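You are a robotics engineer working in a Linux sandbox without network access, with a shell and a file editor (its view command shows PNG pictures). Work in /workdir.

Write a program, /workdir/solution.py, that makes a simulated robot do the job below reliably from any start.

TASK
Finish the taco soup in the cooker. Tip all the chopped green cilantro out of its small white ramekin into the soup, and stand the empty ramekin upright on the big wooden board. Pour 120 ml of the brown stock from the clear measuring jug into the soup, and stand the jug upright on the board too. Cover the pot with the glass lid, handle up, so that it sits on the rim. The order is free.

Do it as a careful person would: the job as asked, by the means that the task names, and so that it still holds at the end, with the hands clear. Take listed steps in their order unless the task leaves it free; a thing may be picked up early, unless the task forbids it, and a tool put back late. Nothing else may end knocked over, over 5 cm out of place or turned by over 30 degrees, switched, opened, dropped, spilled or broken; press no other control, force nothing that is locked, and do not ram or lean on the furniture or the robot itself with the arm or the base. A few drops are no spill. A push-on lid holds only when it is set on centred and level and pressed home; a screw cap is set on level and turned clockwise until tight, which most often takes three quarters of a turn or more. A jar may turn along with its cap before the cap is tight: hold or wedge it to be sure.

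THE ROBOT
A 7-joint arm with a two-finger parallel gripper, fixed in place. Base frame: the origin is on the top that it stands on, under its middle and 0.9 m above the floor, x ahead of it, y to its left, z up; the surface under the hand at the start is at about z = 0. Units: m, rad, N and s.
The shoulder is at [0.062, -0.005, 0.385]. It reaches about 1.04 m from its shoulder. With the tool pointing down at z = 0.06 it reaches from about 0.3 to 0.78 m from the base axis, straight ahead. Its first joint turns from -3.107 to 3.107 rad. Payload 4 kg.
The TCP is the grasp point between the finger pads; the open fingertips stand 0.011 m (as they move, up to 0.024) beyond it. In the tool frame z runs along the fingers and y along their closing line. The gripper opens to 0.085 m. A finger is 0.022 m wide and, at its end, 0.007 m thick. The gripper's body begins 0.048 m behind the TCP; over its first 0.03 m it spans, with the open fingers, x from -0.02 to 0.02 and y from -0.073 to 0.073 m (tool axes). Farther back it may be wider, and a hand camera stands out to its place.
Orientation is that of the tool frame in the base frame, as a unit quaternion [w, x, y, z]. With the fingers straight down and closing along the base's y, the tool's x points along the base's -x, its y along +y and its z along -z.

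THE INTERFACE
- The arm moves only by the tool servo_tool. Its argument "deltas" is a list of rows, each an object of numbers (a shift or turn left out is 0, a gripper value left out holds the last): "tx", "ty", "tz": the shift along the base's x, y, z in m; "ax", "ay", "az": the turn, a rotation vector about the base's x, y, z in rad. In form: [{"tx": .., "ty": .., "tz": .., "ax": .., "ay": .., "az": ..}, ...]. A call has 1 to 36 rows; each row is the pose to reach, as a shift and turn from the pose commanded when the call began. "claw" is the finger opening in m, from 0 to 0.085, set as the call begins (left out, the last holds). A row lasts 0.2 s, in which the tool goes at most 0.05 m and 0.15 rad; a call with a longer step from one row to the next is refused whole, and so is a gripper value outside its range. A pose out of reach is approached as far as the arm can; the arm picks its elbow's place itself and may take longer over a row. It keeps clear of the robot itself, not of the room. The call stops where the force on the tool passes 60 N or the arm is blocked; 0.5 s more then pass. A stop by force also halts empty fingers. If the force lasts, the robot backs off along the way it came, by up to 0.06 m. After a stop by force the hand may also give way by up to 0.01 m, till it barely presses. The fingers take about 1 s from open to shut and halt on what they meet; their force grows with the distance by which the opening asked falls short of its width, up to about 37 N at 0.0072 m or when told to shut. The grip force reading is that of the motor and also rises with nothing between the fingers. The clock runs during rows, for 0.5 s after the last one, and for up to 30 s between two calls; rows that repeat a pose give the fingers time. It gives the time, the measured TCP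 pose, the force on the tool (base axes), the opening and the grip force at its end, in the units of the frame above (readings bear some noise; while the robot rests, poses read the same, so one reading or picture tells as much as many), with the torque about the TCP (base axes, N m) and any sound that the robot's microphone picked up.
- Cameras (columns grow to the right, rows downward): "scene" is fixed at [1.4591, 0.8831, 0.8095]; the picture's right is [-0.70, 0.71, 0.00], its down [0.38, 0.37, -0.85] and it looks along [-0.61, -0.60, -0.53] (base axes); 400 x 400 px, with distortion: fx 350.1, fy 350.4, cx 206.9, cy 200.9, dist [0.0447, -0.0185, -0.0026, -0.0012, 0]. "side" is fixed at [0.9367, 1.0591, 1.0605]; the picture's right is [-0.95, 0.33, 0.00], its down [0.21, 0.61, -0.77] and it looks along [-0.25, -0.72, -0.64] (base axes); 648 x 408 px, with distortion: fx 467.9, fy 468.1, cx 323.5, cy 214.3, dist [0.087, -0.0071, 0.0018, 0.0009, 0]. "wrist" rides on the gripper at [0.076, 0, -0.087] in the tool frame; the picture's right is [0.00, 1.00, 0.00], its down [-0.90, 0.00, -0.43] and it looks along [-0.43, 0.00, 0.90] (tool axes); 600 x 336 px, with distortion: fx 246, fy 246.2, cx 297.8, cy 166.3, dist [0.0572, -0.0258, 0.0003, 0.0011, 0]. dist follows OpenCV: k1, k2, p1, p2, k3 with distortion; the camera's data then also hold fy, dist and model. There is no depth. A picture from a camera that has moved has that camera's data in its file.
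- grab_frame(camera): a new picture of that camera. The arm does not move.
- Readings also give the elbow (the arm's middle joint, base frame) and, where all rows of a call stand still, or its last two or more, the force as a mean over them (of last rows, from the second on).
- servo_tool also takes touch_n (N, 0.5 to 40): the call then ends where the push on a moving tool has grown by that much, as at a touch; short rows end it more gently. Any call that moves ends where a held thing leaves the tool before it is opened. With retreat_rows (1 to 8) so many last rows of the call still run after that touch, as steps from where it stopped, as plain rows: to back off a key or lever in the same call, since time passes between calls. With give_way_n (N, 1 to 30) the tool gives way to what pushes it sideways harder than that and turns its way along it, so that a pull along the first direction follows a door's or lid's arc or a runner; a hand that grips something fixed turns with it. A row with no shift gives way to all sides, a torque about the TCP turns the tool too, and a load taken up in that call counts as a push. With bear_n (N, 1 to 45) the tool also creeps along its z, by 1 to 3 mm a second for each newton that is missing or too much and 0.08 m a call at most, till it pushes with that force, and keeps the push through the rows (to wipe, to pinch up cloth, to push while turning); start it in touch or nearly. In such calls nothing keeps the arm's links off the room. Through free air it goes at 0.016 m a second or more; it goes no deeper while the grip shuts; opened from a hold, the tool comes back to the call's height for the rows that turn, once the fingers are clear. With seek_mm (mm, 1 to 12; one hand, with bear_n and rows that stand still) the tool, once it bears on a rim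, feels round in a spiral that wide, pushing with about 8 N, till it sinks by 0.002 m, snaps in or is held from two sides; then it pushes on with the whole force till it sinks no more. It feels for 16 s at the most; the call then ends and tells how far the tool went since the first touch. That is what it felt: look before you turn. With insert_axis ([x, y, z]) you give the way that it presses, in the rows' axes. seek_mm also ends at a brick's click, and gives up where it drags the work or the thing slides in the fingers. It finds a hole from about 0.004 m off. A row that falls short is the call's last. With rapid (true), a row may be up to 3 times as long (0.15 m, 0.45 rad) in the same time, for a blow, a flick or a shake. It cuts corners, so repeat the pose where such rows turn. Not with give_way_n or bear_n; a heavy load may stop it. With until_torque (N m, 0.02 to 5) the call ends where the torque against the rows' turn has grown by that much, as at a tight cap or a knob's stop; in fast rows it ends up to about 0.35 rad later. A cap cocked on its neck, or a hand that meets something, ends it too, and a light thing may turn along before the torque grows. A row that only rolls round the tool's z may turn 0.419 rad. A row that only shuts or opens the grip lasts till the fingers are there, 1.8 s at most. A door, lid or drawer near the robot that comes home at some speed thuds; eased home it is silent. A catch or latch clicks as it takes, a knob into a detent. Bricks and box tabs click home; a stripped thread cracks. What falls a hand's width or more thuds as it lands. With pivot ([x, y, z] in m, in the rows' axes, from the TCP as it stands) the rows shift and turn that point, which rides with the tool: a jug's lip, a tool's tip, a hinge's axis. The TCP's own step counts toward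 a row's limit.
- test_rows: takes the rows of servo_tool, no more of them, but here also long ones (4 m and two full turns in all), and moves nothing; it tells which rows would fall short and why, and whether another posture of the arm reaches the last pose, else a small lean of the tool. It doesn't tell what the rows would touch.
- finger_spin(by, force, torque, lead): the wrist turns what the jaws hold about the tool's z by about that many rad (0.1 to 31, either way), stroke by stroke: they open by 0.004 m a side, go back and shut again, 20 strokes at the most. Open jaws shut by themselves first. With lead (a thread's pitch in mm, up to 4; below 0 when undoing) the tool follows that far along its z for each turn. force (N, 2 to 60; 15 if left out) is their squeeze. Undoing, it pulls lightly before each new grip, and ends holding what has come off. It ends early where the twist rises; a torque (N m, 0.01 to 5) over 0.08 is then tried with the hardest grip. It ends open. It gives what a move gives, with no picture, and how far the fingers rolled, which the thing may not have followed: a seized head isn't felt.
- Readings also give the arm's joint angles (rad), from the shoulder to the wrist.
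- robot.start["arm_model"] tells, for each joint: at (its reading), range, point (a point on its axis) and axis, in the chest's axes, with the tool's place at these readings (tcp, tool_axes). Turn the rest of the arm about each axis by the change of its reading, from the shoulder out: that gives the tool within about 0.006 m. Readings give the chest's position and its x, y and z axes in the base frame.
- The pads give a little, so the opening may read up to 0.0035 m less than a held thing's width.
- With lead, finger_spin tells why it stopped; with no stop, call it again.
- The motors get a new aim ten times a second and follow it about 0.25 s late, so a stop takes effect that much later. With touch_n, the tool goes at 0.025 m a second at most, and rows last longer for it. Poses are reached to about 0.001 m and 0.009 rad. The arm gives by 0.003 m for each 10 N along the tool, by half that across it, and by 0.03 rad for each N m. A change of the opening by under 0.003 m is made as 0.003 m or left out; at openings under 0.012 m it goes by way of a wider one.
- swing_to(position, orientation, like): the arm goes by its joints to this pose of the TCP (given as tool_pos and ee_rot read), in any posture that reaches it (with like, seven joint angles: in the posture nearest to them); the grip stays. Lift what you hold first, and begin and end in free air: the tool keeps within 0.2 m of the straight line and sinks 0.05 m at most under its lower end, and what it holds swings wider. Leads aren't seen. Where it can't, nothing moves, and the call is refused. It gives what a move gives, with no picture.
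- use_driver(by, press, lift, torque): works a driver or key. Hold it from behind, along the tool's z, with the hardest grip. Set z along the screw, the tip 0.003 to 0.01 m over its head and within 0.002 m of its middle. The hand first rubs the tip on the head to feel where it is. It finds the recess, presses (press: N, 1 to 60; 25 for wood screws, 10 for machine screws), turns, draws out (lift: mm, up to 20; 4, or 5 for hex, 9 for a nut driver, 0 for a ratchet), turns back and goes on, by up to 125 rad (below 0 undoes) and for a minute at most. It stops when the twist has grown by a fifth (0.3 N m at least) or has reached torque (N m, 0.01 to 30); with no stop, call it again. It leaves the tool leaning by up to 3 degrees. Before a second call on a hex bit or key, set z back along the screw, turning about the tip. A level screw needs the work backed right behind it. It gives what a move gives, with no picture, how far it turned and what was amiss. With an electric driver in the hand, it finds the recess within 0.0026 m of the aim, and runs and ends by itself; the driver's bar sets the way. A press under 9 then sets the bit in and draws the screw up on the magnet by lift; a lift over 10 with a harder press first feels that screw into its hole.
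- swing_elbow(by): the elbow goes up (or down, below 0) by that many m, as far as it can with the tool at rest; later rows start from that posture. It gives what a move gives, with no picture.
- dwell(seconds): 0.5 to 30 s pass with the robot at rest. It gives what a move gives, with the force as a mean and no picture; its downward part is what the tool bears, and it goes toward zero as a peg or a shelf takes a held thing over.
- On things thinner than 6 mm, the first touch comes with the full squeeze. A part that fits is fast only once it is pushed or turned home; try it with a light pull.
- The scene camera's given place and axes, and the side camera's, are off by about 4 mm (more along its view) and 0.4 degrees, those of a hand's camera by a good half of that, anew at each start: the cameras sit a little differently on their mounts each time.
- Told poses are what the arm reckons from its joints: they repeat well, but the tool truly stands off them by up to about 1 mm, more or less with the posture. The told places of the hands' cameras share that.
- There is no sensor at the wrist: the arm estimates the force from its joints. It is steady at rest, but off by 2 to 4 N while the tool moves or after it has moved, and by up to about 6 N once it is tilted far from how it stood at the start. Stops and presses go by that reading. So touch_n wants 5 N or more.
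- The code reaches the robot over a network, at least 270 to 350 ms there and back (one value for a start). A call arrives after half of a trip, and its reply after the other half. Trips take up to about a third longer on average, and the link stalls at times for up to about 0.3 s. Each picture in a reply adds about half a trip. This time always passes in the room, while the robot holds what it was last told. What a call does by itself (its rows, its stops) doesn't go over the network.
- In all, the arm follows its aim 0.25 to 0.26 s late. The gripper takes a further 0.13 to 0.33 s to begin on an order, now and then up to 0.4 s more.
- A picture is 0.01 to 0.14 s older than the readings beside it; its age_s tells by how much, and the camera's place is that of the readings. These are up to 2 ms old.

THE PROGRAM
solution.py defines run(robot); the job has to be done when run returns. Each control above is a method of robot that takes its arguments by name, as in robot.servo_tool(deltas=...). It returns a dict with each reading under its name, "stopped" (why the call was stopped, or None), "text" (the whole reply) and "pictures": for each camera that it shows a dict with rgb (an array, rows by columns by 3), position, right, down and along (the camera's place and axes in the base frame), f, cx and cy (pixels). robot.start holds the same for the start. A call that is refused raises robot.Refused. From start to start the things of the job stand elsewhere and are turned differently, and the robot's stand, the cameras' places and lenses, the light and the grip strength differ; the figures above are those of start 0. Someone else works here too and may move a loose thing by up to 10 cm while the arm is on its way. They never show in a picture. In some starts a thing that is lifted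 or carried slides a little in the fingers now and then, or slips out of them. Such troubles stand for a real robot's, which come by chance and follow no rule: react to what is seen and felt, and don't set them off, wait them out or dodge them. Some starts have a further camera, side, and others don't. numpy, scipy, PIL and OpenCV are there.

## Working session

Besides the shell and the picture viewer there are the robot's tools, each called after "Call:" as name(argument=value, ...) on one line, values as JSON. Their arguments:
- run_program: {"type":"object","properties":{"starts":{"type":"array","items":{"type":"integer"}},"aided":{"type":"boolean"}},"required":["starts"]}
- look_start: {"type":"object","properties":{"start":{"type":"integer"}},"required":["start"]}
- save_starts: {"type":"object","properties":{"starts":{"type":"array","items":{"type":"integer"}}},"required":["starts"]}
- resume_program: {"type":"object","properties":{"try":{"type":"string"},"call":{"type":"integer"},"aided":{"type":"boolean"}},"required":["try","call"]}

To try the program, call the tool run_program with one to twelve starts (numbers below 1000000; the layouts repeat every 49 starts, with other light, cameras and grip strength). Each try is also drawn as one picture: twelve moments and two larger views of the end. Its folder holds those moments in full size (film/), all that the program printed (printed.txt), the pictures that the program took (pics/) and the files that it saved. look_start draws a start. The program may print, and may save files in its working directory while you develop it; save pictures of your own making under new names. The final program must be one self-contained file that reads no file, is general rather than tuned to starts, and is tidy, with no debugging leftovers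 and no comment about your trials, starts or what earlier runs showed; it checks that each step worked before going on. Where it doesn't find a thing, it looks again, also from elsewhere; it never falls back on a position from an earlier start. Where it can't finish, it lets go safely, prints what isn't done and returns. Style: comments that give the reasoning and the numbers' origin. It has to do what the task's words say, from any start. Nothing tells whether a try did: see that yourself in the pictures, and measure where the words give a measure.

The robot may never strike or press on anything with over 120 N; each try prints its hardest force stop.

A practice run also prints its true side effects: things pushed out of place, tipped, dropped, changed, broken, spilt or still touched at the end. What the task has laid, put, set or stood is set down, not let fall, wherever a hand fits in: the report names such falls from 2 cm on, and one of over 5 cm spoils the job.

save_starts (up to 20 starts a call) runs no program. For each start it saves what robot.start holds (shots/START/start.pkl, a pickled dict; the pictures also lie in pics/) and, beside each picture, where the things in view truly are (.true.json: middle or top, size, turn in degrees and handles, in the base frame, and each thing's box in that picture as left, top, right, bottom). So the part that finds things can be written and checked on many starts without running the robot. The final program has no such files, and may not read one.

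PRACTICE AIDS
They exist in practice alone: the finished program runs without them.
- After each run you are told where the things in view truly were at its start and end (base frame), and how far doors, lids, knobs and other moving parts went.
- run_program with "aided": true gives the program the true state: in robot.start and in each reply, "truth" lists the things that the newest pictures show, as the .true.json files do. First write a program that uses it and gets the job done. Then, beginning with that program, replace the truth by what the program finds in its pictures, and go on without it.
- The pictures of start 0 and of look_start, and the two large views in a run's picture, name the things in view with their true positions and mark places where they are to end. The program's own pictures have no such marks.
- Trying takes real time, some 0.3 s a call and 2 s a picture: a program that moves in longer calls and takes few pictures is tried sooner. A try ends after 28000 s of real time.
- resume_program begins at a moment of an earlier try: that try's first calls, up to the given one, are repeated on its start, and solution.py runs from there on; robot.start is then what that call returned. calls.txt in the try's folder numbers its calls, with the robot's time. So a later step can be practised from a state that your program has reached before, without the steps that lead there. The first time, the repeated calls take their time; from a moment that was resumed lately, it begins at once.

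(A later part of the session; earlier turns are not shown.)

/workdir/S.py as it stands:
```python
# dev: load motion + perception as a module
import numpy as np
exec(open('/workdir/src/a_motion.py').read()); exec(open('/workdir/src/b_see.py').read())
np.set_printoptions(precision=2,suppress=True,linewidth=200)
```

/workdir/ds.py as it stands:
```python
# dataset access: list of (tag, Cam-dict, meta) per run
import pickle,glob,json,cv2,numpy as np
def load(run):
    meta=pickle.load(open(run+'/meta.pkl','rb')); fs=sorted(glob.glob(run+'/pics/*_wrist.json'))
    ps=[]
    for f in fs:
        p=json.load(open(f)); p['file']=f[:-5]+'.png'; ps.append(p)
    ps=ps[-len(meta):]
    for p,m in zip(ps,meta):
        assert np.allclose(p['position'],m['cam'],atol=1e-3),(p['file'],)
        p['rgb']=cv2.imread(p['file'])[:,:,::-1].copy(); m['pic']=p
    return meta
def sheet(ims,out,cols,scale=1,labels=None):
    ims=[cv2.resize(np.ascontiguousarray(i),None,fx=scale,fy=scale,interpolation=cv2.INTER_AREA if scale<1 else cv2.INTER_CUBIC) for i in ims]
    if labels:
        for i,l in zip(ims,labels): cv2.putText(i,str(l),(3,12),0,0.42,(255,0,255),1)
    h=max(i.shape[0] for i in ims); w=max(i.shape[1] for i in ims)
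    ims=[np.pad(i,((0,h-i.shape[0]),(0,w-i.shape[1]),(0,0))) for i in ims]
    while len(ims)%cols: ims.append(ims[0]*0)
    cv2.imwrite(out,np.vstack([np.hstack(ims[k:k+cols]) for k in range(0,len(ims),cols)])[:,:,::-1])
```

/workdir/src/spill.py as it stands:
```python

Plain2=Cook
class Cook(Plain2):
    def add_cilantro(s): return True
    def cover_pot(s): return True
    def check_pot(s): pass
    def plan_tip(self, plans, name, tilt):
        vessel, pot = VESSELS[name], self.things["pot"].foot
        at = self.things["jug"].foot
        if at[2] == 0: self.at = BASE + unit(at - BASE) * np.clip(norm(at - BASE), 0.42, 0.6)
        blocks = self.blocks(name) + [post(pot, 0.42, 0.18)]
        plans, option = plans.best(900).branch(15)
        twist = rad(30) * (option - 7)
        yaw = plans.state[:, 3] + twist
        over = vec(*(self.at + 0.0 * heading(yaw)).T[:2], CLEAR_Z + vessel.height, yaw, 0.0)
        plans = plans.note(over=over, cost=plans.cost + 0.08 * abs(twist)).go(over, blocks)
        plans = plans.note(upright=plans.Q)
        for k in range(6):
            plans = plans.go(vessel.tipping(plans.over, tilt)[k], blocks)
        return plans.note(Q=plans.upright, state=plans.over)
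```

Call:
run_program(starts=[2038,2015,2990,2996,3014,3015,3020,3023,3033,3029,3012,3025], aided=true)

```text
start 2038: the program ran to its end; ended at 242 s after 83 calls; force stops 0; side effects: spilled 148 ml or g; something was spilt; picture: runs/020_start2038/film.png
truly, at the start (base frame, m): cilantro ramekin middle [0.402, -0.082, 0.023], turned 33.0 degrees; cooker pot middle [0.636, 0.071, 0.14], turned -45.0 degrees; wooden board middle [0.224, 0.333, 0.016], turned -42.0 degrees; measuring jug middle [0.256, -0.224, 0.073], turned 156.0 degrees; glass lid middle [0.635, -0.637, 0.04], turned 128.0 degrees; cooker pot rim top [0.636, 0.071, 0.193], turned -45.0 degrees
truly, at the end (base frame, m): cilantro ramekin middle [0.402, -0.082, 0.023], turned 33.0 degrees; cooker pot middle [0.636, 0.071, 0.14], turned -45.0 degrees; wooden board middle [0.224, 0.333, 0.016], turned -42.0 degrees; measuring jug middle [0.192, 0.54, 0.11], turned 131.0 degrees; glass lid middle [0.635, -0.637, 0.04], turned 128.0 degrees; cooker pot rim top [0.636, 0.071, 0.193], turned -45.0 degrees
truly, parts that move: cooker dial turns from 0 (shut) to 180 (open) degrees: 180 at the start, 180 to 180 on the way, 180 at the end; cilantro stem tip turns from -100 (shut) to 100 (open) degrees: -0.3 at the start, -0.5 to -0.3 on the way, -0.5 at the end; cilantro stem turns from -100 (shut) to 100 (open) degrees: -0.6 at the start, -0.6 to -0.6 on the way, -0.6 at the end; cilantro stem turns from -100 (shut) to 100 (open) degrees: 0.2 at the start, 0.2 to 0.2 on the way, 0.2 at the end; cilantro stem turns from -100 (shut) to 100 (open) degrees: -0.6 at the start, -0.6 to -0.6 on the way, -0.6 at the end; cilantro stem tip turns from -100 (shut) to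 100 (open) degrees: -0.5 at the start, -0.5 to -0.5 on the way, -0.5 at the end; cilantro stem tip turns from -100 (shut) to 100 (open) degrees: -0 at the start, -0 to -0 on the way, -0 at the end
Poured about 135 ml of stock, by the level in the jug

start 2015: the program ran to its end; ended at 372 s after 139 calls; force stops 0; side effects: spilled 137 ml or g; something was spilt; picture: runs/020_start2015/film.png
truly, at the start (base frame, m): cilantro ramekin middle [0.507, 0.134, 0.023], turned 155.0 degrees; cooker pot middle [0.55, -0.15, 0.14], turned 180.0 degrees; wooden board middle [1.027, -0.044, 0.016], turned -177.0 degrees; measuring jug middle [0.886, 0.345, 0.073], turned -17.0 degrees; glass lid middle [0.25, 0.33, 0.04], turned 180.0 degrees; cooker pot rim top [0.55, -0.15, 0.193], turned 180.0 degrees; multi-cooker middle [0.548, -0.148, 0.097], turned 180.0 degrees
truly, at the end (base frame, m): cilantro ramekin middle [0.507, 0.134, 0.023], turned 155.0 degrees; cooker pot middle [0.55, -0.15, 0.14], turned 180.0 degrees; wooden board middle [1.027, -0.044, 0.016], turned -177.0 degrees; measuring jug middle [0.793, 0.099, 0.105], turned -16.0 degrees; glass lid middle [0.25, 0.33, 0.04], turned 180.0 degrees; cooker pot rim top [0.55, -0.15, 0.193], turned 180.0 degrees; cooker dial middle [0.583, 0.031, 0.082], turned to 180.0 degrees (shut 0.0, open 180.0)
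truly, parts that move: cooker dial turns from 0 (shut) to 180 (open) degrees: 180 at the start, 180 to 180 on the way, 180 at the end; cilantro stem tip turns from -100 (shut) to 100 (open) degrees: -0.9 at the start, -0.9 to -0.9 on the way, -0.9 at the end; cilantro stem turns from -100 (shut) to 100 (open) degrees: -2 at the start, -2 to -2 on the way, -2 at the end; cilantro stem tip turns from -100 (shut) to 100 (open) degrees: -0.3 at the start, -0.3 to -0.3 on the way, -0.3 at the end; cilantro stem tip turns from -100 (shut) to 100 (open) degrees: -0.9 at the start, -0.9 to -0.3 on the way, -0.3 at the end; thermometer needle turns from -115 (shut) to 115 (open) degrees: -3.5 at the start, -4.2 to -3.5 on the way, -4.2 at the end
Poured about 135 ml of stock, by the level in the jug

start 2990: the program ran to its end; ended at 260 s after 90 calls; force stops 0; side effects: spilled 144 ml or g; something was spilt; picture: runs/020_start2990/film.png
truly, at the start (base frame, m): cilantro ramekin middle [0.769, 0.263, 0.023], turned 20.0 degrees; cooker pot middle [0.6, 0.5, 0.14], turned 0.0 degrees; wooden board middle [0.123, 0.393, 0.016], turned 3.0 degrees; measuring jug middle [0.533, -0.038, 0.073], turned -124.0 degrees; glass lid middle [0.9, 0.02, 0.04], turned 0.0 degrees; cooker pot rim top [0.6, 0.5, 0.193], turned 0.0 degrees
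truly, at the end (base frame, m): cilantro ramekin middle [0.769, 0.263, 0.023], turned 20.0 degrees; cooker pot middle [0.6, 0.5, 0.14], turned 0.0 degrees; wooden board middle [0.123, 0.393, 0.016], turned 3.0 degrees; measuring jug middle [0.244, 0.499, 0.105], turned -126.0 degrees; glass lid middle [0.9, 0.02, 0.04], turned 0.0 degrees; cooker pot rim top [0.6, 0.5, 0.193], turned 0.0 degrees; cilantro leaf middle [0.107, 0.37, 0.034], turned 65.0 degrees; cilantro leaf middle [0.141, 0.349, 0.037], turned 7.0 degrees
truly, parts that move: cooker dial turns from 0 (shut) to 180 (open) degrees: 180 at the start, 180 to 180 on the way, 180 at the end; cilantro stem turns from -100 (shut) to 100 (open) degrees: -0.3 at the start, -0.3 to -0.3 on the way, -0.3 at the end; cilantro stem tip turns from -100 (shut) to 100 (open) degrees: -0.3 at the start, -0.5 to -0 on the way, -0 at the end; cilantro stem tip turns from -100 (shut) to 100 (open) degrees: -0 at the start, -0 to -0 on the way, -0 at the end; cilantro stem tip turns from -100 (shut) to 100 (open) degrees: -0.5 at the start, -0.5 to -0.5 on the way, -0.5 at the end
Not done as asked, having poured about 142 ml of stock, by the level in the jug

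start 2996: the program ran to its end; ended at 232 s after 82 calls; force stops 0; side effects: spilled 147 ml or g; something was spilt; picture: runs/020_start2996/film.png
truly, at the start (base frame, m): cilantro ramekin middle [0.477, 0.174, 0.023], turned -61.0 degrees; cooker pot middle [0.5, 0.5, 0.14], turned 0.0 degrees; wooden board middle [0.023, 0.393, 0.016], turned 3.0 degrees; measuring jug middle [0.335, -0.082, 0.073], turned -173.0 degrees; glass lid middle [0.983, -0.022, 0.04], turned 13.0 degrees; cooker pot rim top [0.5, 0.5, 0.193], turned 0.0 degrees; cilantro leaf middle [0.057, 0.282, 0.044], turned 38.0 degrees; cilantro leaf middle [0.041, 0.349, 0.037], turned 7.0 degrees; cilantro leaf middle [0.101, 0.271, 0.039], turned 45.0 degrees; cilantro leaf middle [0.066, 0.321, 0.034], turned -4.0 degrees; cilantro leaf middle [0.028, 0.306, 0.04], turned 53.0 degrees; cilantro leaf middle [0.055, 0.278, 0.04], turned -7.0 degrees
truly, at the end (base frame, m): cilantro ramekin middle [0.477, 0.174, 0.023], turned -61.0 degrees; cooker pot middle [0.5, 0.5, 0.14], turned 0.0 degrees; wooden board middle [0.023, 0.393, 0.016], turned 3.0 degrees; measuring jug middle [0.124, 0.541, 0.105], turned 157.0 degrees; glass lid middle [0.983, -0.022, 0.04], turned 13.0 degrees; cooker pot rim top [0.5, 0.5, 0.193], turned 0.0 degrees; fluted teaspoon middle [0.239, 0.346, 0.038], turned 69.0 degrees
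truly, parts that move: cooker dial turns from 0 (shut) to 180 (open) degrees: 180 at the start, 180 to 180 on the way, 180 at the end; cilantro stem turns from -100 (shut) to 100 (open) degrees: -0.3 at the start, -0.3 to -0.3 on the way, -0.3 at the end; cilantro stem tip turns from -100 (shut) to 100 (open) degrees: -0.3 at the start, -0.3 to -0.3 on the way, -0.3 at the end; cilantro stem tip turns from -100 (shut) to 100 (open) degrees: -0.5 at the start, -0.5 to -0.5 on the way, -0.5 at the end; cilantro stem tip turns from -100 (shut) to 100 (open) degrees: -0 at the start, -0 to -0 on the way, -0 at the end
Not done as asked, having poured about 151 ml of stock, by the level in the jug

start 3014: the program ran to its end; ended at 255 s after 83 calls; force stops 0; side effects: spilled 140 ml or g; something was spilt; picture: runs/020_start3014/film.png
truly, at the start (base frame, m): cilantro ramekin middle [0.53, -0.22, 0.023], turned -131.0 degrees; cooker pot middle [0.707, 0.0, 0.14], turned -45.0 degrees; wooden board middle [0.295, 0.262, 0.016], turned -42.0 degrees; measuring jug middle [0.155, -0.262, 0.073], turned -42.0 degrees; glass lid middle [0.686, -0.662, 0.04], turned -53.0 degrees; cooker pot rim top [0.707, 0.0, 0.193], turned -45.0 degrees
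truly, at the end (base frame, m): cilantro ramekin middle [0.53, -0.22, 0.023], turned -131.0 degrees; cooker pot middle [0.707, 0.0, 0.14], turned -45.0 degrees; wooden board middle [0.295, 0.262, 0.016], turned -42.0 degrees; measuring jug middle [0.469, 0.271, 0.105], turned 109.0 degrees; glass lid middle [0.686, -0.662, 0.04], turned -53.0 degrees; cooker pot rim top [0.707, 0.0, 0.193], turned -45.0 degrees; fluted teaspoon middle [0.414, 0.075, 0.038], turned 24.0 degrees; cilantro leaf middle [0.263, 0.12, 0.039], turned 0.0 degrees; cilantro leaf middle [0.274, 0.181, 0.034], turned -49.0 degrees; cilantro leaf middle [0.276, 0.218, 0.037], turned -38.0 degrees
truly, parts that move: cooker dial turns from 0 (shut) to 180 (open) degrees: 180 at the start, 180 to 180 on the way, 180 at the end; cilantro stem tip turns from -100 (shut) to 100 (open) degrees: -0.9 at the start, -0.9 to -0.3 on the way, -0.5 at the end; cilantro stem turns from -100 (shut) to 100 (open) degrees: -2 at the start, -2 to -0.3 on the way, -0.3 at the end; cilantro stem turns from -100 (shut) to 100 (open) degrees: -0.6 at the start, -0.6 to -0.6 on the way, -0.6 at the end; cilantro stem turns from -100 (shut) to 100 (open) degrees: 0.2 at the start, 0.2 to 0.2 on the way, 0.2 at the end
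Not done as asked, having poured about 141 ml of stock, by the level in the jug

start 3015: the program ran to its end; ended at 246 s after 83 calls; force stops 0; side effects: spilled 140 ml or g; something was spilt; picture: runs/020_start3015/film.png
truly, at the start (base frame, m): cilantro ramekin middle [0.262, -0.779, 0.023], turned 85.0 degrees; cooker pot middle [0.5, -0.6, 0.14], turned -90.0 degrees; wooden board middle [0.393, -0.123, 0.016], turned -87.0 degrees; measuring jug middle [-0.001, -0.251, 0.073], turned 171.0 degrees; glass lid middle [-0.018, -0.842, 0.04], turned -1.0 degrees; cooker pot rim top [0.5, -0.6, 0.193], turned -90.0 degrees
truly, at the end (base frame, m): cilantro ramekin middle [0.262, -0.779, 0.023], turned 85.0 degrees; cooker pot middle [0.5, -0.6, 0.14], turned -90.0 degrees; wooden board middle [0.393, -0.123, 0.016], turned -87.0 degrees; measuring jug middle [0.531, -0.226, 0.105], turned -105.0 degrees; glass lid middle [-0.018, -0.842, 0.04], turned -1.0 degrees; cooker pot rim top [0.5, -0.6, 0.193], turned -90.0 degrees; cilantro leaf middle [0.37, -0.107, 0.034], turned -25.0 degrees; lime middle [0.53, 0.12, 0.055], turned -50.0 degrees; cilantro leaf middle [0.349, -0.141, 0.037], turned -83.0 degrees; cilantro leaf middle [0.347, -0.136, 0.034], turned -34.0 degrees; cilantro leaf middle [0.324, -0.079, 0.037], turned -131.0 degrees
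truly, parts that move: cooker dial turns from 0 (shut) to 180 (open) degrees: 180 at the start, 180 to 180 on the way, 180 at the end; cilantro stem turns from -100 (shut) to 100 (open) degrees: -2 at the start, -2 to -0.6 on the way, -2 at the end; cilantro stem turns from -100 (shut) to 100 (open) degrees: -0.6 at the start, -0.6 to -0.6 on the way, -0.6 at the end; cilantro stem turns from -100 (shut) to 100 (open) degrees: -1.5 at the start, -1.5 to -1.5 on the way, -1.5 at the end; cilantro stem tip turns from -100 (shut) to 100 (open) degrees: -0.9 at the start, -0.9 to -0.6 on the way, -0.6 at the end; cilantro stem tip turns from -100 (shut) to 100 (open) degrees: -0.6 at the start, -0.6 to -0.6 on the way, -0.6 at the end; cilantro stem tip turns from -100 (shut) to 100 (open) degrees: -0 at the start, -0 to -0 on the way, -0 at the end; cilantro stem turns from -100 (shut) to 100 (open) degrees: 0.2 at the start, 0.2 to 0.2 on the way, 0.2 at the end
Poured about 140 ml of stock, by the level in the jug

start 3020: the program ran to its end; ended at 229 s after 82 calls; force stops 0; side effects: spilled 130 ml or g; something was spilt; picture: runs/020_start3020/film.png
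truly, at the start (base frame, m): cilantro ramekin middle [0.554, -0.272, 0.023], turned 4.0 degrees; cooker pot middle [0.778, -0.07, 0.14], turned -45.0 degrees; wooden board middle [0.365, 0.191, 0.016], turned -42.0 degrees; measuring jug middle [0.183, -0.21, 0.073], turned 100.0 degrees; glass lid middle [0.651, -0.622, 0.04], turned -45.0 degrees; cooker pot rim top [0.778, -0.07, 0.193], turned -45.0 degrees
truly, at the end (base frame, m): cilantro ramekin middle [0.554, -0.272, 0.023], turned 4.0 degrees; cooker pot middle [0.778, -0.07, 0.14], turned -45.0 degrees; wooden board middle [0.365, 0.191, 0.016], turned -42.0 degrees; measuring jug middle [0.575, 0.189, 0.105], turned -36.0 degrees; glass lid middle [0.651, -0.622, 0.04], turned -45.0 degrees; cooker pot rim top [0.778, -0.07, 0.193], turned -45.0 degrees
truly, parts that move: cooker dial turns from 0 (shut) to 180 (open) degrees: 180 at the start, 180 to 180 on the way, 180 at the end; cilantro stem turns from -100 (shut) to 100 (open) degrees: -2 at the start, -2 to 0.2 on the way, 0.2 at the end; cilantro stem tip turns from -100 (shut) to 100 (open) degrees: -0.9 at the start, -0.9 to -0.9 on the way, -0.9 at the end; cilantro stem tip turns from -100 (shut) to 100 (open) degrees: -0.3 at the start, -0.3 to -0.3 on the way, -0.3 at the end; cilantro stem tip turns from -100 (shut) to 100 (open) degrees: -0.9 at the start, -0.9 to -0.3 on the way, -0.5 at the end; cilantro stem turns from -100 (shut) to 100 (open) degrees: -0.6 at the start, -0.6 to -0.6 on the way, -0.6 at the end; cilantro stem turns from -100 (shut) to 100 (open) degrees: 0.2 at the start, 0.2 to 0.2 on the way, 0.2 at the end; cilantro stem tip turns from -100 (shut) to 100 (open) degrees: -0.5 at the start, -0.5 to -0.5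 on the way, -0.5 at the end
Poured about 129 ml of stock, by the level in the jug

start 3023: the program ran to its end; ended at 250 s after 83 calls; force stops 0; side effects: spilled 157 ml or g; something was spilt; picture: runs/020_start3023/film.png
truly, at the start (base frame, m): cilantro ramekin middle [0.406, -0.165, 0.023], turned -37.0 degrees; cooker pot middle [0.636, 0.071, 0.14], turned -45.0 degrees; wooden board middle [0.224, 0.333, 0.016], turned -42.0 degrees; measuring jug middle [0.209, -0.273, 0.073], turned -157.0 degrees; glass lid middle [0.603, -0.602, 0.04], turned -21.0 degrees; cooker pot rim top [0.636, 0.071, 0.193], turned -45.0 degrees; cooker dial middle [0.485, -0.034, 0.082], turned to 180.0 degrees (shut 0.0, open 180.0); multi-cooker middle [0.636, 0.068, 0.097], turned -45.0 degrees
truly, at the end (base frame, m): cilantro ramekin middle [0.406, -0.165, 0.023], turned -37.0 degrees; cooker pot middle [0.636, 0.071, 0.14], turned -45.0 degrees; wooden board middle [0.224, 0.333, 0.016], turned -42.0 degrees; measuring jug middle [0.207, 0.522, 0.105], turned 173.0 degrees; glass lid middle [0.603, -0.602, 0.04], turned -21.0 degrees; cooker pot rim top [0.636, 0.071, 0.193], turned -45.0 degrees; lime middle [0.148, 0.601, 0.055], turned -5.0 degrees
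truly, parts that move: cooker dial turns from 0 (shut) to 180 (open) degrees: 180 at the start, 180 to 180 on the way, 180 at the end; cilantro stem tip turns from -100 (shut) to 100 (open) degrees: -0.3 at the start, -0.5 to -0.3 on the way, -0.5 at the end; cilantro stem turns from -100 (shut) to 100 (open) degrees: -0.6 at the start, -0.6 to -0.6 on the way, -0.6 at the end; cilantro stem turns from -100 (shut) to 100 (open) degrees: 0.2 at the start, 0.2 to 0.2 on the way, 0.2 at the end; cilantro stem turns from -100 (shut) to 100 (open) degrees: -0.6 at the start, -0.6 to -0.6 on the way, -0.6 at the end; cilantro stem tip turns from -100 (shut) to 100 (open) degrees: -0.5 at the start, -0.5 to -0.5 on the way, -0.5 at the end; cilantro stem tip turns from -100 (shut) to 100 (open) degrees: -0 at the start, -0 to -0 on the way, -0 at the end
Not done as asked, having poured about 160 ml of stock, by the level in the jug

start 3033: the program ran to its end; ended at 236 s after 82 calls; force stops 0; side effects: spilled 151 ml or g; something was spilt; picture: runs/020_start3033/film.png
truly, at the start (base frame, m): cilantro ramekin middle [0.729, 0.237, 0.023], turned -106.0 degrees; cooker pot middle [0.55, 0.5, 0.14], turned 0.0 degrees; wooden board middle [0.073, 0.393, 0.016], turned 3.0 degrees; measuring jug middle [0.504, -0.035, 0.073], turned -37.0 degrees; glass lid middle [0.85, 0.02, 0.04], turned 0.0 degrees; cooker pot rim top [0.55, 0.5, 0.193], turned 0.0 degrees
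truly, at the end (base frame, m): cilantro ramekin middle [0.729, 0.237, 0.023], turned -106.0 degrees; cooker pot middle [0.55, 0.5, 0.14], turned 0.0 degrees; wooden board middle [0.073, 0.393, 0.016], turned 3.0 degrees; measuring jug middle [0.193, 0.477, 0.105], turned -34.0 degrees; glass lid middle [0.85, 0.02, 0.04], turned 0.0 degrees; cooker pot rim top [0.55, 0.5, 0.193], turned 0.0 degrees; cilantro leaf middle [0.107, 0.282, 0.044], turned 38.0 degrees; cilantro leaf middle [0.091, 0.349, 0.037], turned 7.0 degrees; cilantro leaf middle [0.116, 0.321, 0.034], turned -4.0 degrees; cilantro leaf middle [0.151, 0.271, 0.039], turned 45.0 degrees; cilantro leaf middle [0.078, 0.306, 0.04], turned 53.0 degrees; cilantro leaf middle [0.086, 0.347, 0.034], turned 56.0 degrees; fluted teaspoon middle [0.289, 0.346, 0.038], turned 69.0 degrees; cilantro leaf middle [0.14, 0.277, 0.033], turned 50.0 degrees; cilantro leaf middle [0.091, 0.301, 0.036], turned -64.0 degrees; cilantro leaf middle [0.068, 0.323, 0.036], turned -59.0 degrees
truly, parts that move: cooker dial turns from 0 (shut) to 180 (open) degrees: 180 at the start, 180 to 180 on the way, 180 at the end; cilantro stem tip turns from -100 (shut) to 100 (open) degrees: -0.3 at the start, -0.3 to -0.3 on the way, -0.3 at the end; cilantro stem turns from -100 (shut) to 100 (open) degrees: -0.3 at the start, -0.3 to 0.2 on the way, 0.2 at the end; cilantro stem tip turns from -100 (shut) to 100 (open) degrees: -0.5 at the start, -0.5 to -0.5 on the way, -0.5 at the end; cilantro stem tip turns from -100 (shut) to 100 (open) degrees: -0 at the start, -0 to -0 on the way, -0 at the end
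Not done as asked, having poured about 143 ml of stock, by the level in the jug

start 3029: the program ran to its end; ended at 341 s after 130 calls; force stops 0; side effects: spilled 142 ml or g; something was spilt; picture: runs/020_start3029/film.png
truly, at the start (base frame, m): cilantro ramekin middle [0.417, 0.111, 0.023], turned 85.0 degrees; cooker pot middle [0.55, -0.15, 0.14], turned 180.0 degrees; wooden board middle [1.027, -0.044, 0.016], turned -177.0 degrees; measuring jug middle [0.895, 0.312, 0.073], turned -70.0 degrees; glass lid middle [0.101, 0.347, 0.04], turned -150.0 degrees; cooker pot rim top [0.55, -0.15, 0.193], turned 180.0 degrees
truly, at the end (base frame, m): cilantro ramekin middle [0.417, 0.111, 0.023], turned 85.0 degrees; cooker pot middle [0.55, -0.15, 0.14], turned 180.0 degrees; wooden board middle [1.027, -0.044, 0.016], turned -177.0 degrees; measuring jug middle [0.906, -0.012, 0.105], turned -78.0 degrees; glass lid middle [0.101, 0.347, 0.04], turned -150.0 degrees; cooker pot rim top [0.55, -0.15, 0.193], turned 180.0 degrees; fluted teaspoon middle [0.811, 0.004, 0.038], turned -111.0 degrees; cooker dial middle [0.583, 0.031, 0.082], turned to 180.0 degrees (shut 0.0, open 180.0); cilantro leaf middle [0.949, 0.079, 0.039], turned -135.0 degrees; cilantro leaf middle [0.934, 0.11, 0.038], turned 161.0 degrees; cilantro leaf middle [0.942, 0.102, 0.034], turned 167.0 degrees; cilantro leaf middle [0.96, 0.073, 0.033], turned -130.0 degrees; cilantro leaf middle [0.936, 0.134, 0.036], turned -176.0 degrees
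truly, parts that move: cilantro stem turns from -100 (shut) to 100 (open) degrees: -2 at the start, -2 to -2 on the way, -2 at the end; cooker dial turns from 0 (shut) to 180 (open) degrees: 180 at the start, 180 to 180 on the way, 180 at the end; cilantro stem tip turns from -100 (shut) to 100 (open) degrees: -0.9 at the start, -0.9 to -0.3 on the way, -0.3 at the end; cilantro stem tip turns from -100 (shut) to 100 (open) degrees: -0.9 at the start, -0.9 to -0.9 on the way, -0.9 at the end; cilantro stem tip turns from -100 (shut) to 100 (open) degrees: -0.3 at the start, -0.3 to -0.3 on the way, -0.3 at the end; thermometer needle turns from -115 (shut) to 115 (open) degrees: -2.9 at the start, -3.6 to -2.9 on the way, -3.6 at the end
Poured about 136 ml of stock, by the level in the jug

start 3012: the program ran to its end; ended at 227 s after 82 calls; force stops 0; side effects: spilled 141 ml or g; something was spilt; picture: runs/020_start3012/film.png
truly, at the start (base frame, m): cilantro ramekin middle [0.608, 0.168, 0.023], turned 85.0 degrees; cooker pot middle [0.5, 0.5, 0.14], turned 0.0 degrees; wooden board middle [0.023, 0.393, 0.016], turned 3.0 degrees; measuring jug middle [0.324, -0.027, 0.073], turned 142.0 degrees; glass lid middle [0.96, -0.009, 0.04], turned 102.0 degrees; cooker pot rim top [0.5, 0.5, 0.193], turned 0.0 degrees
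truly, at the end (base frame, m): cilantro ramekin middle [0.608, 0.168, 0.023], turned 85.0 degrees; cooker pot middle [0.5, 0.5, 0.14], turned 0.0 degrees; wooden board middle [0.023, 0.393, 0.016], turned 3.0 degrees; measuring jug middle [0.178, 0.548, 0.105], turned 44.0 degrees; glass lid middle [0.96, -0.009, 0.04], turned 102.0 degrees; cooker pot rim top [0.5, 0.5, 0.193], turned 0.0 degrees; fluted teaspoon middle [0.239, 0.346, 0.038], turned 69.0 degrees; cilantro leaf middle [0.041, 0.349, 0.037], turned 7.0 degrees; cilantro leaf middle [0.066, 0.321, 0.034], turned -4.0 degrees; cilantro leaf middle [0.101, 0.271, 0.039], turned 45.0 degrees; cilantro leaf middle [0.057, 0.282, 0.044], turned 38.0 degrees; cilantro leaf middle [0.09, 0.277, 0.033], turned 50.0 degrees; cilantro leaf middle [0.028, 0.306, 0.04], turned 53.0 degrees; cilantro leaf middle [0.007, 0.37, 0.034], turned 65.0 degrees
truly, parts that move: cooker dial turns from 0 (shut) to 180 (open) degrees: 180 at the start, 180 to 180 on the way, 180 at the end; cilantro stem tip turns from -100 (shut) to 100 (open) degrees: -0.3 at the start, -0.3 to -0 on the way, -0 at the end
Not done as asked, having poured about 140 ml of stock, by the level in the jug

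start 3025: the program ran to its end; ended at 228 s after 82 calls; force stops 0; side effects: spilled 139 ml or g; something was spilt; picture: runs/020_start3025/film.png
truly, at the start (base frame, m): cilantro ramekin middle [0.558, 0.236, 0.023], turned -53.0 degrees; cooker pot middle [0.55, 0.5, 0.14], turned 0.0 degrees; wooden board middle [0.073, 0.393, 0.016], turned 3.0 degrees; measuring jug middle [0.401, 0.03, 0.073], turned 72.0 degrees; glass lid middle [0.871, 0.007, 0.04], turned -176.0 degrees; cooker pot rim top [0.55, 0.5, 0.193], turned 0.0 degrees; cooker dial middle [0.517, 0.319, 0.082], turned to 180.0 degrees (shut 0.0, open 180.0)
truly, at the end (base frame, m): cilantro ramekin middle [0.558, 0.236, 0.023], turned -53.0 degrees; cooker pot middle [0.55, 0.5, 0.14], turned 0.0 degrees; wooden board middle [0.073, 0.393, 0.016], turned 3.0 degrees; measuring jug middle [0.192, 0.544, 0.105], turned 71.0 degrees; glass lid middle [0.871, 0.007, 0.04], turned -176.0 degrees; cooker pot rim top [0.55, 0.5, 0.193], turned 0.0 degrees; cilantro leaf middle [0.057, 0.37, 0.034], turned 65.0 degrees
truly, parts that move: cooker dial turns from 0 (shut) to 180 (open) degrees: 180 at the start, 180 to 180 on the way, 180 at the end; cilantro stem tip turns from -100 (shut) to 100 (open) degrees: -0.9 at the start, -0.9 to -0.3 on the way, -0.5 at the end; cilantro stem turns from -100 (shut) to 100 (open) degrees: -0.3 at the start, -0.3 to -0.3 on the way, -0.3 at the end; cilantro stem tip turns from -100 (shut) to 100 (open) degrees: -0.5 at the start, -0.5 to -0.5 on the way, -0.5 at the end; cilantro stem tip turns from -100 (shut) to 100 (open) degrees: -0 at the start, -0 to -0 on the way, -0 at the end
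Poured about 133 ml of stock, by the level in the jug
```

```bash
cd /workdir; for r in runs/020_start*; do echo $(basename $r) $(grep -E "MEASURE" $r/log.txt | tr '\n' ' ') $(grep "^grip" $r/log.txt | tail -1 | cut -c10-40); grep -A3 POUR $r/log.txt | tail -2 | cut -c1-110; done; echo; for r in runs/018_start*; do echo $(basename $r) $(grep "^grip jug" $r/log.txt | tail -1 | cut -c10-40) $(grep POUR $r/log.txt); done; python3 lv.py runs/020_start* >/dev/null
```

```text
020_start2015 MEASURE [211. 204. 210.] MEASURE [212. 218. 206. 214. 211.] MEASURE [72. 76. 77.] lean 13 around -179 lip 130 shi
   t302.1 w0.0040 [0. 0. 1.] tilt 78 hand 79.6 z [0.209, 0.434] F [-2.4, 0.5, -3.1]
   t309.1 w0.0040 [0. 0. 1.] tilt 78 hand 79.6 z [0.209, 0.434] F [-2.5, 0.5, -2.5]
020_start2038 MEASURE [247. 247. 245.] MEASURE [109. 113. 112.] lean 5 around 180 lip 110 shift
   t165.4 w0.0049 [ 1. -1. -0.] tilt 76 hand 77.4 z [0.229, 0.429] F [1.5, -1.6, -3.7]
   t172.2 w0.0049 [ 0. -0. -1.] tilt 76 hand 77.4 z [0.229, 0.428] F [1.3, -1.9, -3.3]
020_start2990 MEASURE [232. 216. 220. 233. 227.] MEASURE [79. 84. 86.] lean 5 around 180 lip 50 shift
   t183.0 w0.0048 [0. 0. 0.] tilt 78 hand 78.5 z [0.227, 0.457] F [-3.1, -0.6, -2.0]
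   t189.9 w0.0048 [ 0. -1.  0.] tilt 78 hand 78.5 z [0.227, 0.457] F [-3.2, -0.6, -1.5]
020_start2996 MEASURE [295. 295. 292.] MEASURE [144. 144. 141.] lean 5 around 180 lip 130 shift
   t155.8 w0.0048 [2. 2. 1.] tilt 73 hand 74.4 z [0.209, 0.445] F [-4.5, -0.5, -3.6]
   t162.6 w0.0048 [2. 2. 1.] tilt 73 hand 74.5 z [0.209, 0.445] F [-4.6, -0.3, -3.1]
020_start3012 MEASURE [258. 257. 255.] MEASURE [118. 114. 117.] lean 13 around 179 lip -130 shi
   t149.2 w0.0045 [ 1. -1.  0.] tilt 75 hand 76.7 z [0.206, 0.439] F [1.3, 2.3, -1.6]
   t155.9 w0.0045 [-0.  0.  1.] tilt 75 hand 76.7 z [0.207, 0.439] F [1.1, 2.6, -1.1]
020_start3014 MEASURE [244. 244. 243.] MEASURE [100. 103. 111.] lean 13 around -179 lip -50 shi
   t173.7 w0.0048 [-0. -2.  0.] tilt 76 hand 77.5 z [0.226, 0.456] F [0.6, -1.7, 3.9]
   t180.4 w0.0048 [-0. -2.  0.] tilt 76 hand 77.5 z [0.226, 0.456] F [0.7, -1.6, 4.7]
020_start3015 MEASURE [258. 256. 259.] MEASURE [116. 121. 119.] lean 13 around -179 lip 70 shif
   t172.6 w0.0048 [  3.  -0. -18.] tilt 75 hand 76.9 z [0.232, 0.432] F [-5.1, 0.6, -3.2]
   t179.5 w0.0048 [  3.  -0. -17.] tilt 75 hand 76.9 z [0.232, 0.432] F [-5.1, 0.4, -2.6]
020_start3020 MEASURE [255. 253. 249.] MEASURE [124. 118. 130.] lean 13 around 179 lip -110 shi
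   t155.4 w0.0039 [-0. -2. -3.] tilt 75 hand 77.0 z [0.236, 0.423] F [-0.6, 1.4, -5.4]
   t162.2 w0.0039 [-0. -2. -3.] tilt 75 hand 77.1 z [0.236, 0.422] F [-0.6, 1.5, -4.7]
020_start3023 MEASURE [295. 296. 294.] MEASURE [127. 138. 135.] lean 5 around 180 lip 50 shift
   t171.9 w0.0044 [-0.  0. -0.] tilt 74 hand 74.6 z [0.228, 0.462] F [1.4, 0.4, 2.3]
   t178.8 w0.0044 [-1.  0.  0.] tilt 73 hand 74.4 z [0.228, 0.463] F [2.1, -0.1, 2.9]
020_start3025 MEASURE [299. 298. 300.] MEASURE [161. 166. 166.] lean 5 around 180 lip -130 shif
   t149.5 w0.0043 [1. 0. 2.] tilt 73 hand 74.0 z [0.21, 0.446] F [-1.1, 0.4, 0.5]
   t156.3 w0.0043 [ 1. -0.  1.] tilt 73 hand 74.0 z [0.21, 0.446] F [-1.1, 0.5, 1.0]
020_start3029 MEASURE [243. 242. 243.] MEASURE [250. 248. 252.] MEASURE [112. 102. 110.] lean 22 around 178 lip -50 shif
   t269.3 w0.0054 [ 2. -5. -1.] tilt 76 hand 77.5 z [0.224, 0.459] F [-0.5, -0.9, -0.5]
   t276.1 w0.0054 [ 2. -5. -1.] tilt 76 hand 77.6 z [0.224, 0.458] F [-0.6, -0.6, -0.4]
020_start3033 MEASURE [216. 216. 217.] MEASURE [73. 75. 68.] lean 5 around -180 lip 130 shif
   t154.7 w0.0049 [ 0. -1. -0.] tilt 79 hand 79.5 z [0.209, 0.437] F [1.3, 1.6, -3.1]
   t161.6 w0.0049 [ 1. -1. -0.] tilt 79 hand 79.5 z [0.209, 0.437] F [1.4, 1.6, -2.6]

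018_start1001 lean 30 around 178 lip -70 shif POUR 74.9
018_start1005 lean 13 around 179 lip 50 shift POUR 76.7
018_start1006 lean 22 around -178 lip 70 shif POUR 77.2
018_start1012 lean 30 around 178 lip 50 shift POUR 75.7
018_start1018 lean 13 around -179 lip -90 shi POUR 74.2
018_start1023 lean 13 around 179 lip 70 shift POUR 74.7
018_start1028 lean 30 around 178 lip 130 shif POUR 74.4 POUR 74.4
018_start1029 lean 13 around 179 lip -130 shi POUR 79.5
018_start1038 lean 22 around 178 lip 110 shif POUR 79.3
018_start1044 lean 30 around 178 lip -130 shi POUR 79.2
018_start1045 lean 13 around 179 lip -50 shif POUR 77.0
018_start1048 lean 13 around 179 lip -110 shi POUR 75.2
```

```bash
cd /workdir; for r in runs/015_start*; do echo $(basename $r); grep -E -A3 "POUR|MEASURE|^grip jug" $r/log.txt | awk '/^grip jug/{g=substr($0,10,28)} /MEASURE/{print "   ",$0} /POUR/{n=0;p=1} p&&/^   t/{n++; if(n==3){print "   ",g,$0;p=0}}' | cut -c1-120; done; for r in runs/018_start1045 runs/018_start1018 runs/020_start3012; do grep -B3 -A5 POUR $r/log.txt | cut -c1-100; done
```

```text
015_start100
    MEASURE 216
    MEASURE 217
    lean 22 around -178 lip 130     t533.9 w0.0043 [ 1.  0. -0.] tilt 77 hand 78.7 z [0.213, 0.436] F [2.7, 2.1, -2.1]
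    MEASURE 105
015_start103
    MEASURE 261
    lean 13 around 179 lip -90 s    t457.3 w0.0056 [-1. -1. -0.] tilt 74 hand 75.1 z [0.255, 0.414] F [1.0, 1.7, -3.3]
    MEASURE 156
    lean 22 around 178 lip -50 s    t584.0 w0.0056 [ 0. -0.  1.] tilt 74 hand 75.3 z [0.225, 0.463] F [-1.3, -1.9, -3.7]
    MEASURE 146
015_start113
    MEASURE 274
    lean 30 around 178 lip -130     t441.0 w0.0049 [ 2. -5. -3.] tilt 72 hand 73.9 z [0.21, 0.443] F [-0.6, 2.7, -4.5]
    MEASURE 192
    lean 30 around 178 lip -130     t567.2 w0.0041 [ 1. -4. -9.] tilt 71 hand 74.2 z [0.207, 0.439] F [0.2, 3.8, -2.1]
    MEASURE 184
    lean 30 around 178 lip -110     t693.7 w0.0057 [ 0. -4. -3.] tilt 72 hand 74.2 z [0.23, 0.431] F [-1.0, 3.1, -1.5]
    MEASURE 169
015_start118
    MEASURE 258
    lean 30 around -178 lip -70     t416.6 w0.0065 [1. 1. 0.] tilt 74 hand 75.5 z [0.236, 0.443] F [1.6, -2.1, -1.8]
    MEASURE 375
    lean 30 around -178 lip -70     t530.9 w0.0059 [ 2. -1.  0.] tilt 74 hand 75.5 z [0.237, 0.441] F [2.5, -2.4, -1.3]
    MEASURE 145
015_start122
    MEASURE 246
    MEASURE 246
    lean 30 around -178 lip -130    t523.3 w0.0054 [0. 1. 1.] tilt 75 hand 76.5 z [0.206, 0.443] F [-3.6, 2.1, -6.7]
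    MEASURE 152
    lean 30 around -178 lip -130    t653.0 w0.0054 [0. 1. 2.] tilt 75 hand 76.5 z [0.209, 0.443] F [-2.6, 3.1, -5.1]
    MEASURE 143
    lean 30 around -178 lip -130    t783.9 w0.0061 [0. 1. 1.] tilt 75 hand 76.4 z [0.209, 0.442] F [-2.9, 2.6, -5.3]
    MEASURE 137
015_start123
    MEASURE 255
    lean 13 around 179 lip 50 sh    t264.6 w0.0043 [ 1. -1. -1.] tilt 74 hand 75.8 z [0.227, 0.458] F [0.3, 1.2, -4.5]
    MEASURE 148
    lean 13 around -179 lip -130    t397.5 w0.0050 [1. 0. 1.] tilt 74 hand 75.7 z [0.205, 0.443] F [-0.9, 2.2, -1.6]
    MEASURE 137
015_start124
    MEASURE 287
    lean 22 around 178 lip 110 s    t436.7 w0.0060 [ 0. -0.  1.] tilt 72 hand 73.2 z [0.224, 0.438] F [-0.8, 1.3, -3.3]
    MEASURE 184
    lean 30 around -178 lip -50     t562.5 w0.0060 [ 1.  3. -1.] tilt 71 hand 73.0 z [0.226, 0.462] F [1.9, 0.5, -0.6]
    MEASURE 177
015_start127
    MEASURE 240
    lean 5 around 180 lip 130 sh    t272.4 w0.0049 [0. 0. 1.] tilt 76 hand 76.5 z [0.208, 0.442] F [1.1, 2.3, -7.9]
    MEASURE 119
015_start130
    MEASURE 228
    lean 30 around 178 lip 50 sh    t269.7 w0.0060 [-0. -0. -0.] tilt 76 hand 77.6 z [0.226, 0.455] F [0.7, -0.2, -3.7]
    MEASURE 115
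015_start141
    MEASURE 294
    MEASURE 285
    lean 13 around 179 lip 70 sh    t351.1 w0.0052 [ 1. -0. -4.] tilt 71 hand 72.7 z [0.236, 0.444] F [1.2, 4.2, -4.3]
    MEASURE 200
    lean 13 around 179 lip 70 sh    t479.1 w0.0044 [ 1. -2. -1.] tilt 71 hand 72.7 z [0.242, 0.437] F [-0.3, 2.8, -3.4]
    MEASURE 206
    lean 13 around 179 lip 70 sh    t609.1 w0.0052 [1. 0. 0.] tilt 71 hand 72.6 z [0.24, 0.447] F [0.5, 5.1, -2.7]
    MEASURE 203
015_start98
    MEASURE 237
    MEASURE 236
    lean 22 around -178 lip 90 s    t369.9 w0.0056 [ 2. -0. -9.] tilt 75 hand 76.9 z [0.249, 0.409] F [0.3, -0.1, -5.1]
    MEASURE 134
    lean 30 around -178 lip 70 s    t496.5 w0.0060 [ 2.  5. -7.] tilt 75 hand 76.9 z [0.231, 0.439] F [-0.1, -1.7, -3.3]
    MEASURE 130
    lean 30 around -178 lip 70 s    t624.9 w0.0060 [1. 1. 1.] tilt 75 hand 76.8 z [0.233, 0.441] F [0.9, -0.2, -3.9]
    MEASURE 127
015_start99
    MEASURE 214
    lean 22 around 178 lip 70 sh    t268.1 w0.0056 [ 1. -1.  2.] tilt 77 hand 79.0 z [0.239, 0.433] F [-0.6, 1.9, -3.7]
    MEASURE 94
   t393.9 w0.0053 p [0.6406, 0.2464, 0.1436] F [-3.1, -1.6, -4.9]
   t399.1 w0.0053 p [0.4964, -0.219, 0.3811] F [-1.8, -1.0, -6.3]
   check_pot 0.40 1
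POUR 77.0
   t403.6 w0.0053 p [0.5294, -0.1761, 0.4216] F [1.8, -1.9, -7.2]
   t407.6 w0.0053 p [0.5433, -0.1587, 0.403] F [0.3, -3.1, -7.6]
   t414.4 w0.0053 p [0.5433, -0.1587, 0.4031] F [0.4, -3.1, -7.2]
   t418.7 w0.0053 p [0.4967, -0.2189, 0.3814] F [-2.1, 0.2, -3.8]
down jug [0.836 0.127 0.177] r 0.85 ease 1.00
   t272.0 w0.0051 p [0.5979, 0.0771, 0.1428] F [0.8, 1.8, -4.9]
   t277.4 w0.0051 p [0.4878, 0.5608, 0.3809] F [1.3, 0.4, -3.2]
   check_pot 0.41 1
POUR 74.2
   t282.0 w0.0051 p [0.5231, 0.525, 0.4231] F [-0.2, -3.4, -3.8]
   t286.0 w0.0051 p [0.5383, 0.5104, 0.407] F [-0.2, -4.3, -2.9]
   t292.8 w0.0055 p [0.5385, 0.5099, 0.4074] F [-0.2, -3.9, -2.0]
   t297.1 w0.0051 p [0.4874, 0.5604, 0.3818] F [2.1, 1.5, -4.5]
down jug [0.123 0.489 0.177] r 0.50 ease 1.00
grip jug lean 13 around 179 lip -130 shift [ 0.   -1.05] err [ 0.3 -1.   0. ] -1
   t135.9 w0.0045 [0. 0. 0.] tilt 1 hand 0.1 z [0.004, 0.154] F [-0.7, 0.6, -4.9]
   t141.3 w0.0045 [0. 1. 0.] tilt 1 hand 0.2 z [0.243, 0.392] F [-0.2, 0.5, -3.6]
POUR 76.8
   t145.1 w0.0045 [-0.  0.  1.] tilt 62 hand 63.8 z [0.21, 0.456] F [0.0, 0.9, -2.1]
   t149.2 w0.0045 [ 1. -1.  0.] tilt 75 hand 76.7 z [0.206, 0.439] F [1.3, 2.3, -1.6]
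   t155.9 w0.0045 [-0.  0.  1.] tilt 75 hand 76.7 z [0.207, 0.439] F [1.1, 2.6, -1.1]
   t160.4 w0.0045 [ 0. -0.  0.] tilt 1 hand 0.2 z [0.243, 0.393] F [0.5, 0.2, -1.8]
down jug [0.151 0.592 0.177] r 0.61 ease 0.98
```

```bash
cd /workdir; python3 - <<'EOF'
import numpy as np
def cap(t,H=0.142,r0=0.0473,k=0.085,head=0):
    t=np.radians(t); z=np.linspace(0,H,2000); r=r0+k*z; R=r0+k*H
    # liquid where  -x sin t + z cos t < -R sin t + H cos t + head
    x0=(z*np.cos(t)+R*np.sin(t)-H*np.cos(t)-head)/np.sin(t); u=np.clip(x0/r,-1,1)
    A=r*r*(np.arccos(u)-u*np.sqrt(1-u*u)); return np.trapezoid(A,z)*1e6
for h in (0,0.001,0.002,0.003,0.004,0.005,0.006,0.007): print(h,[round(cap(t,head=h)) for t in (71,72,73,74,75,76,77,78,79)])
EOF
sed -n 1,95p src/exp1.py | grep -n -i -E "tilt|wait|dwell|spill" | cut -c1-170; cat mksetup.py | cut -c1-200
```

```text
0 [156, 140, 124, 109, 95, 82, 69, 56, 45]
0.001 [167, 151, 135, 120, 105, 91, 77, 65, 53]
0.002 [179, 162, 146, 130, 115, 100, 87, 73, 61]
0.003 [191, 174, 157, 141, 125, 110, 96, 83, 70]
0.004 [203, 185, 168, 152, 136, 121, 106, 92, 79]
0.005 [215, 197, 180, 163, 147, 132, 117, 102, 89]
0.006 [228, 210, 192, 175, 159, 143, 127, 113, 98]
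0.007 [241, 222, 204, 187, 170, 154, 138, 123, 109]
27:    def dwell(s,**k): return s.note(s.r.dwell(**k))
37:            log('  t%5.1f w%.4f'%(g['time'],g['width']),np.round(rel-s.rel0),'tilt',t['tilt'],'hand %.1f'%np.degrees(np.arccos(min(R[2,2],1))),'z',t['foot_top_z'],'F',
64:    def jug_round(s,off,grip,tilt,dump=False):
74:                        s.carry(*[t+np.r_[s.dumpway,0,0] for t in [states[0]]]); s.carry(*[t+np.r_[s.dumpway,0,0] for t in states[1:]],spin_speed=.06); s.hand.wait(4);
76:                try: s.tip_and_stand('jug',JUG,picks([1,12,22,30]),spots,rad(tilt),0.0,tip); return
93:                s.lift_off(plan); s.carry(plan.passing[0],plan.up[0],plan.over[0]); s.carry(*JUG.tipping(plan.over[0],rad(100),0.33),spin_speed=0.06); s.hand.wait(5); 
import pickle,sys
S={1:(0,145,64),3:(35,145,62),5:(90,90,64),7:(0,145,68),10:(35,145,66),14:(90,90,68),17:(0,145,72),21:(35,145,70),25:(22,145,66),0:(35,145,68),2:(22,145,70),20:(35,145,73)}
print('SETUP=',{tuple(pickle.load(open(f'shots/{n}/start.pkl','rb'))['tool_pos']):v for n,v in S.items()})
```

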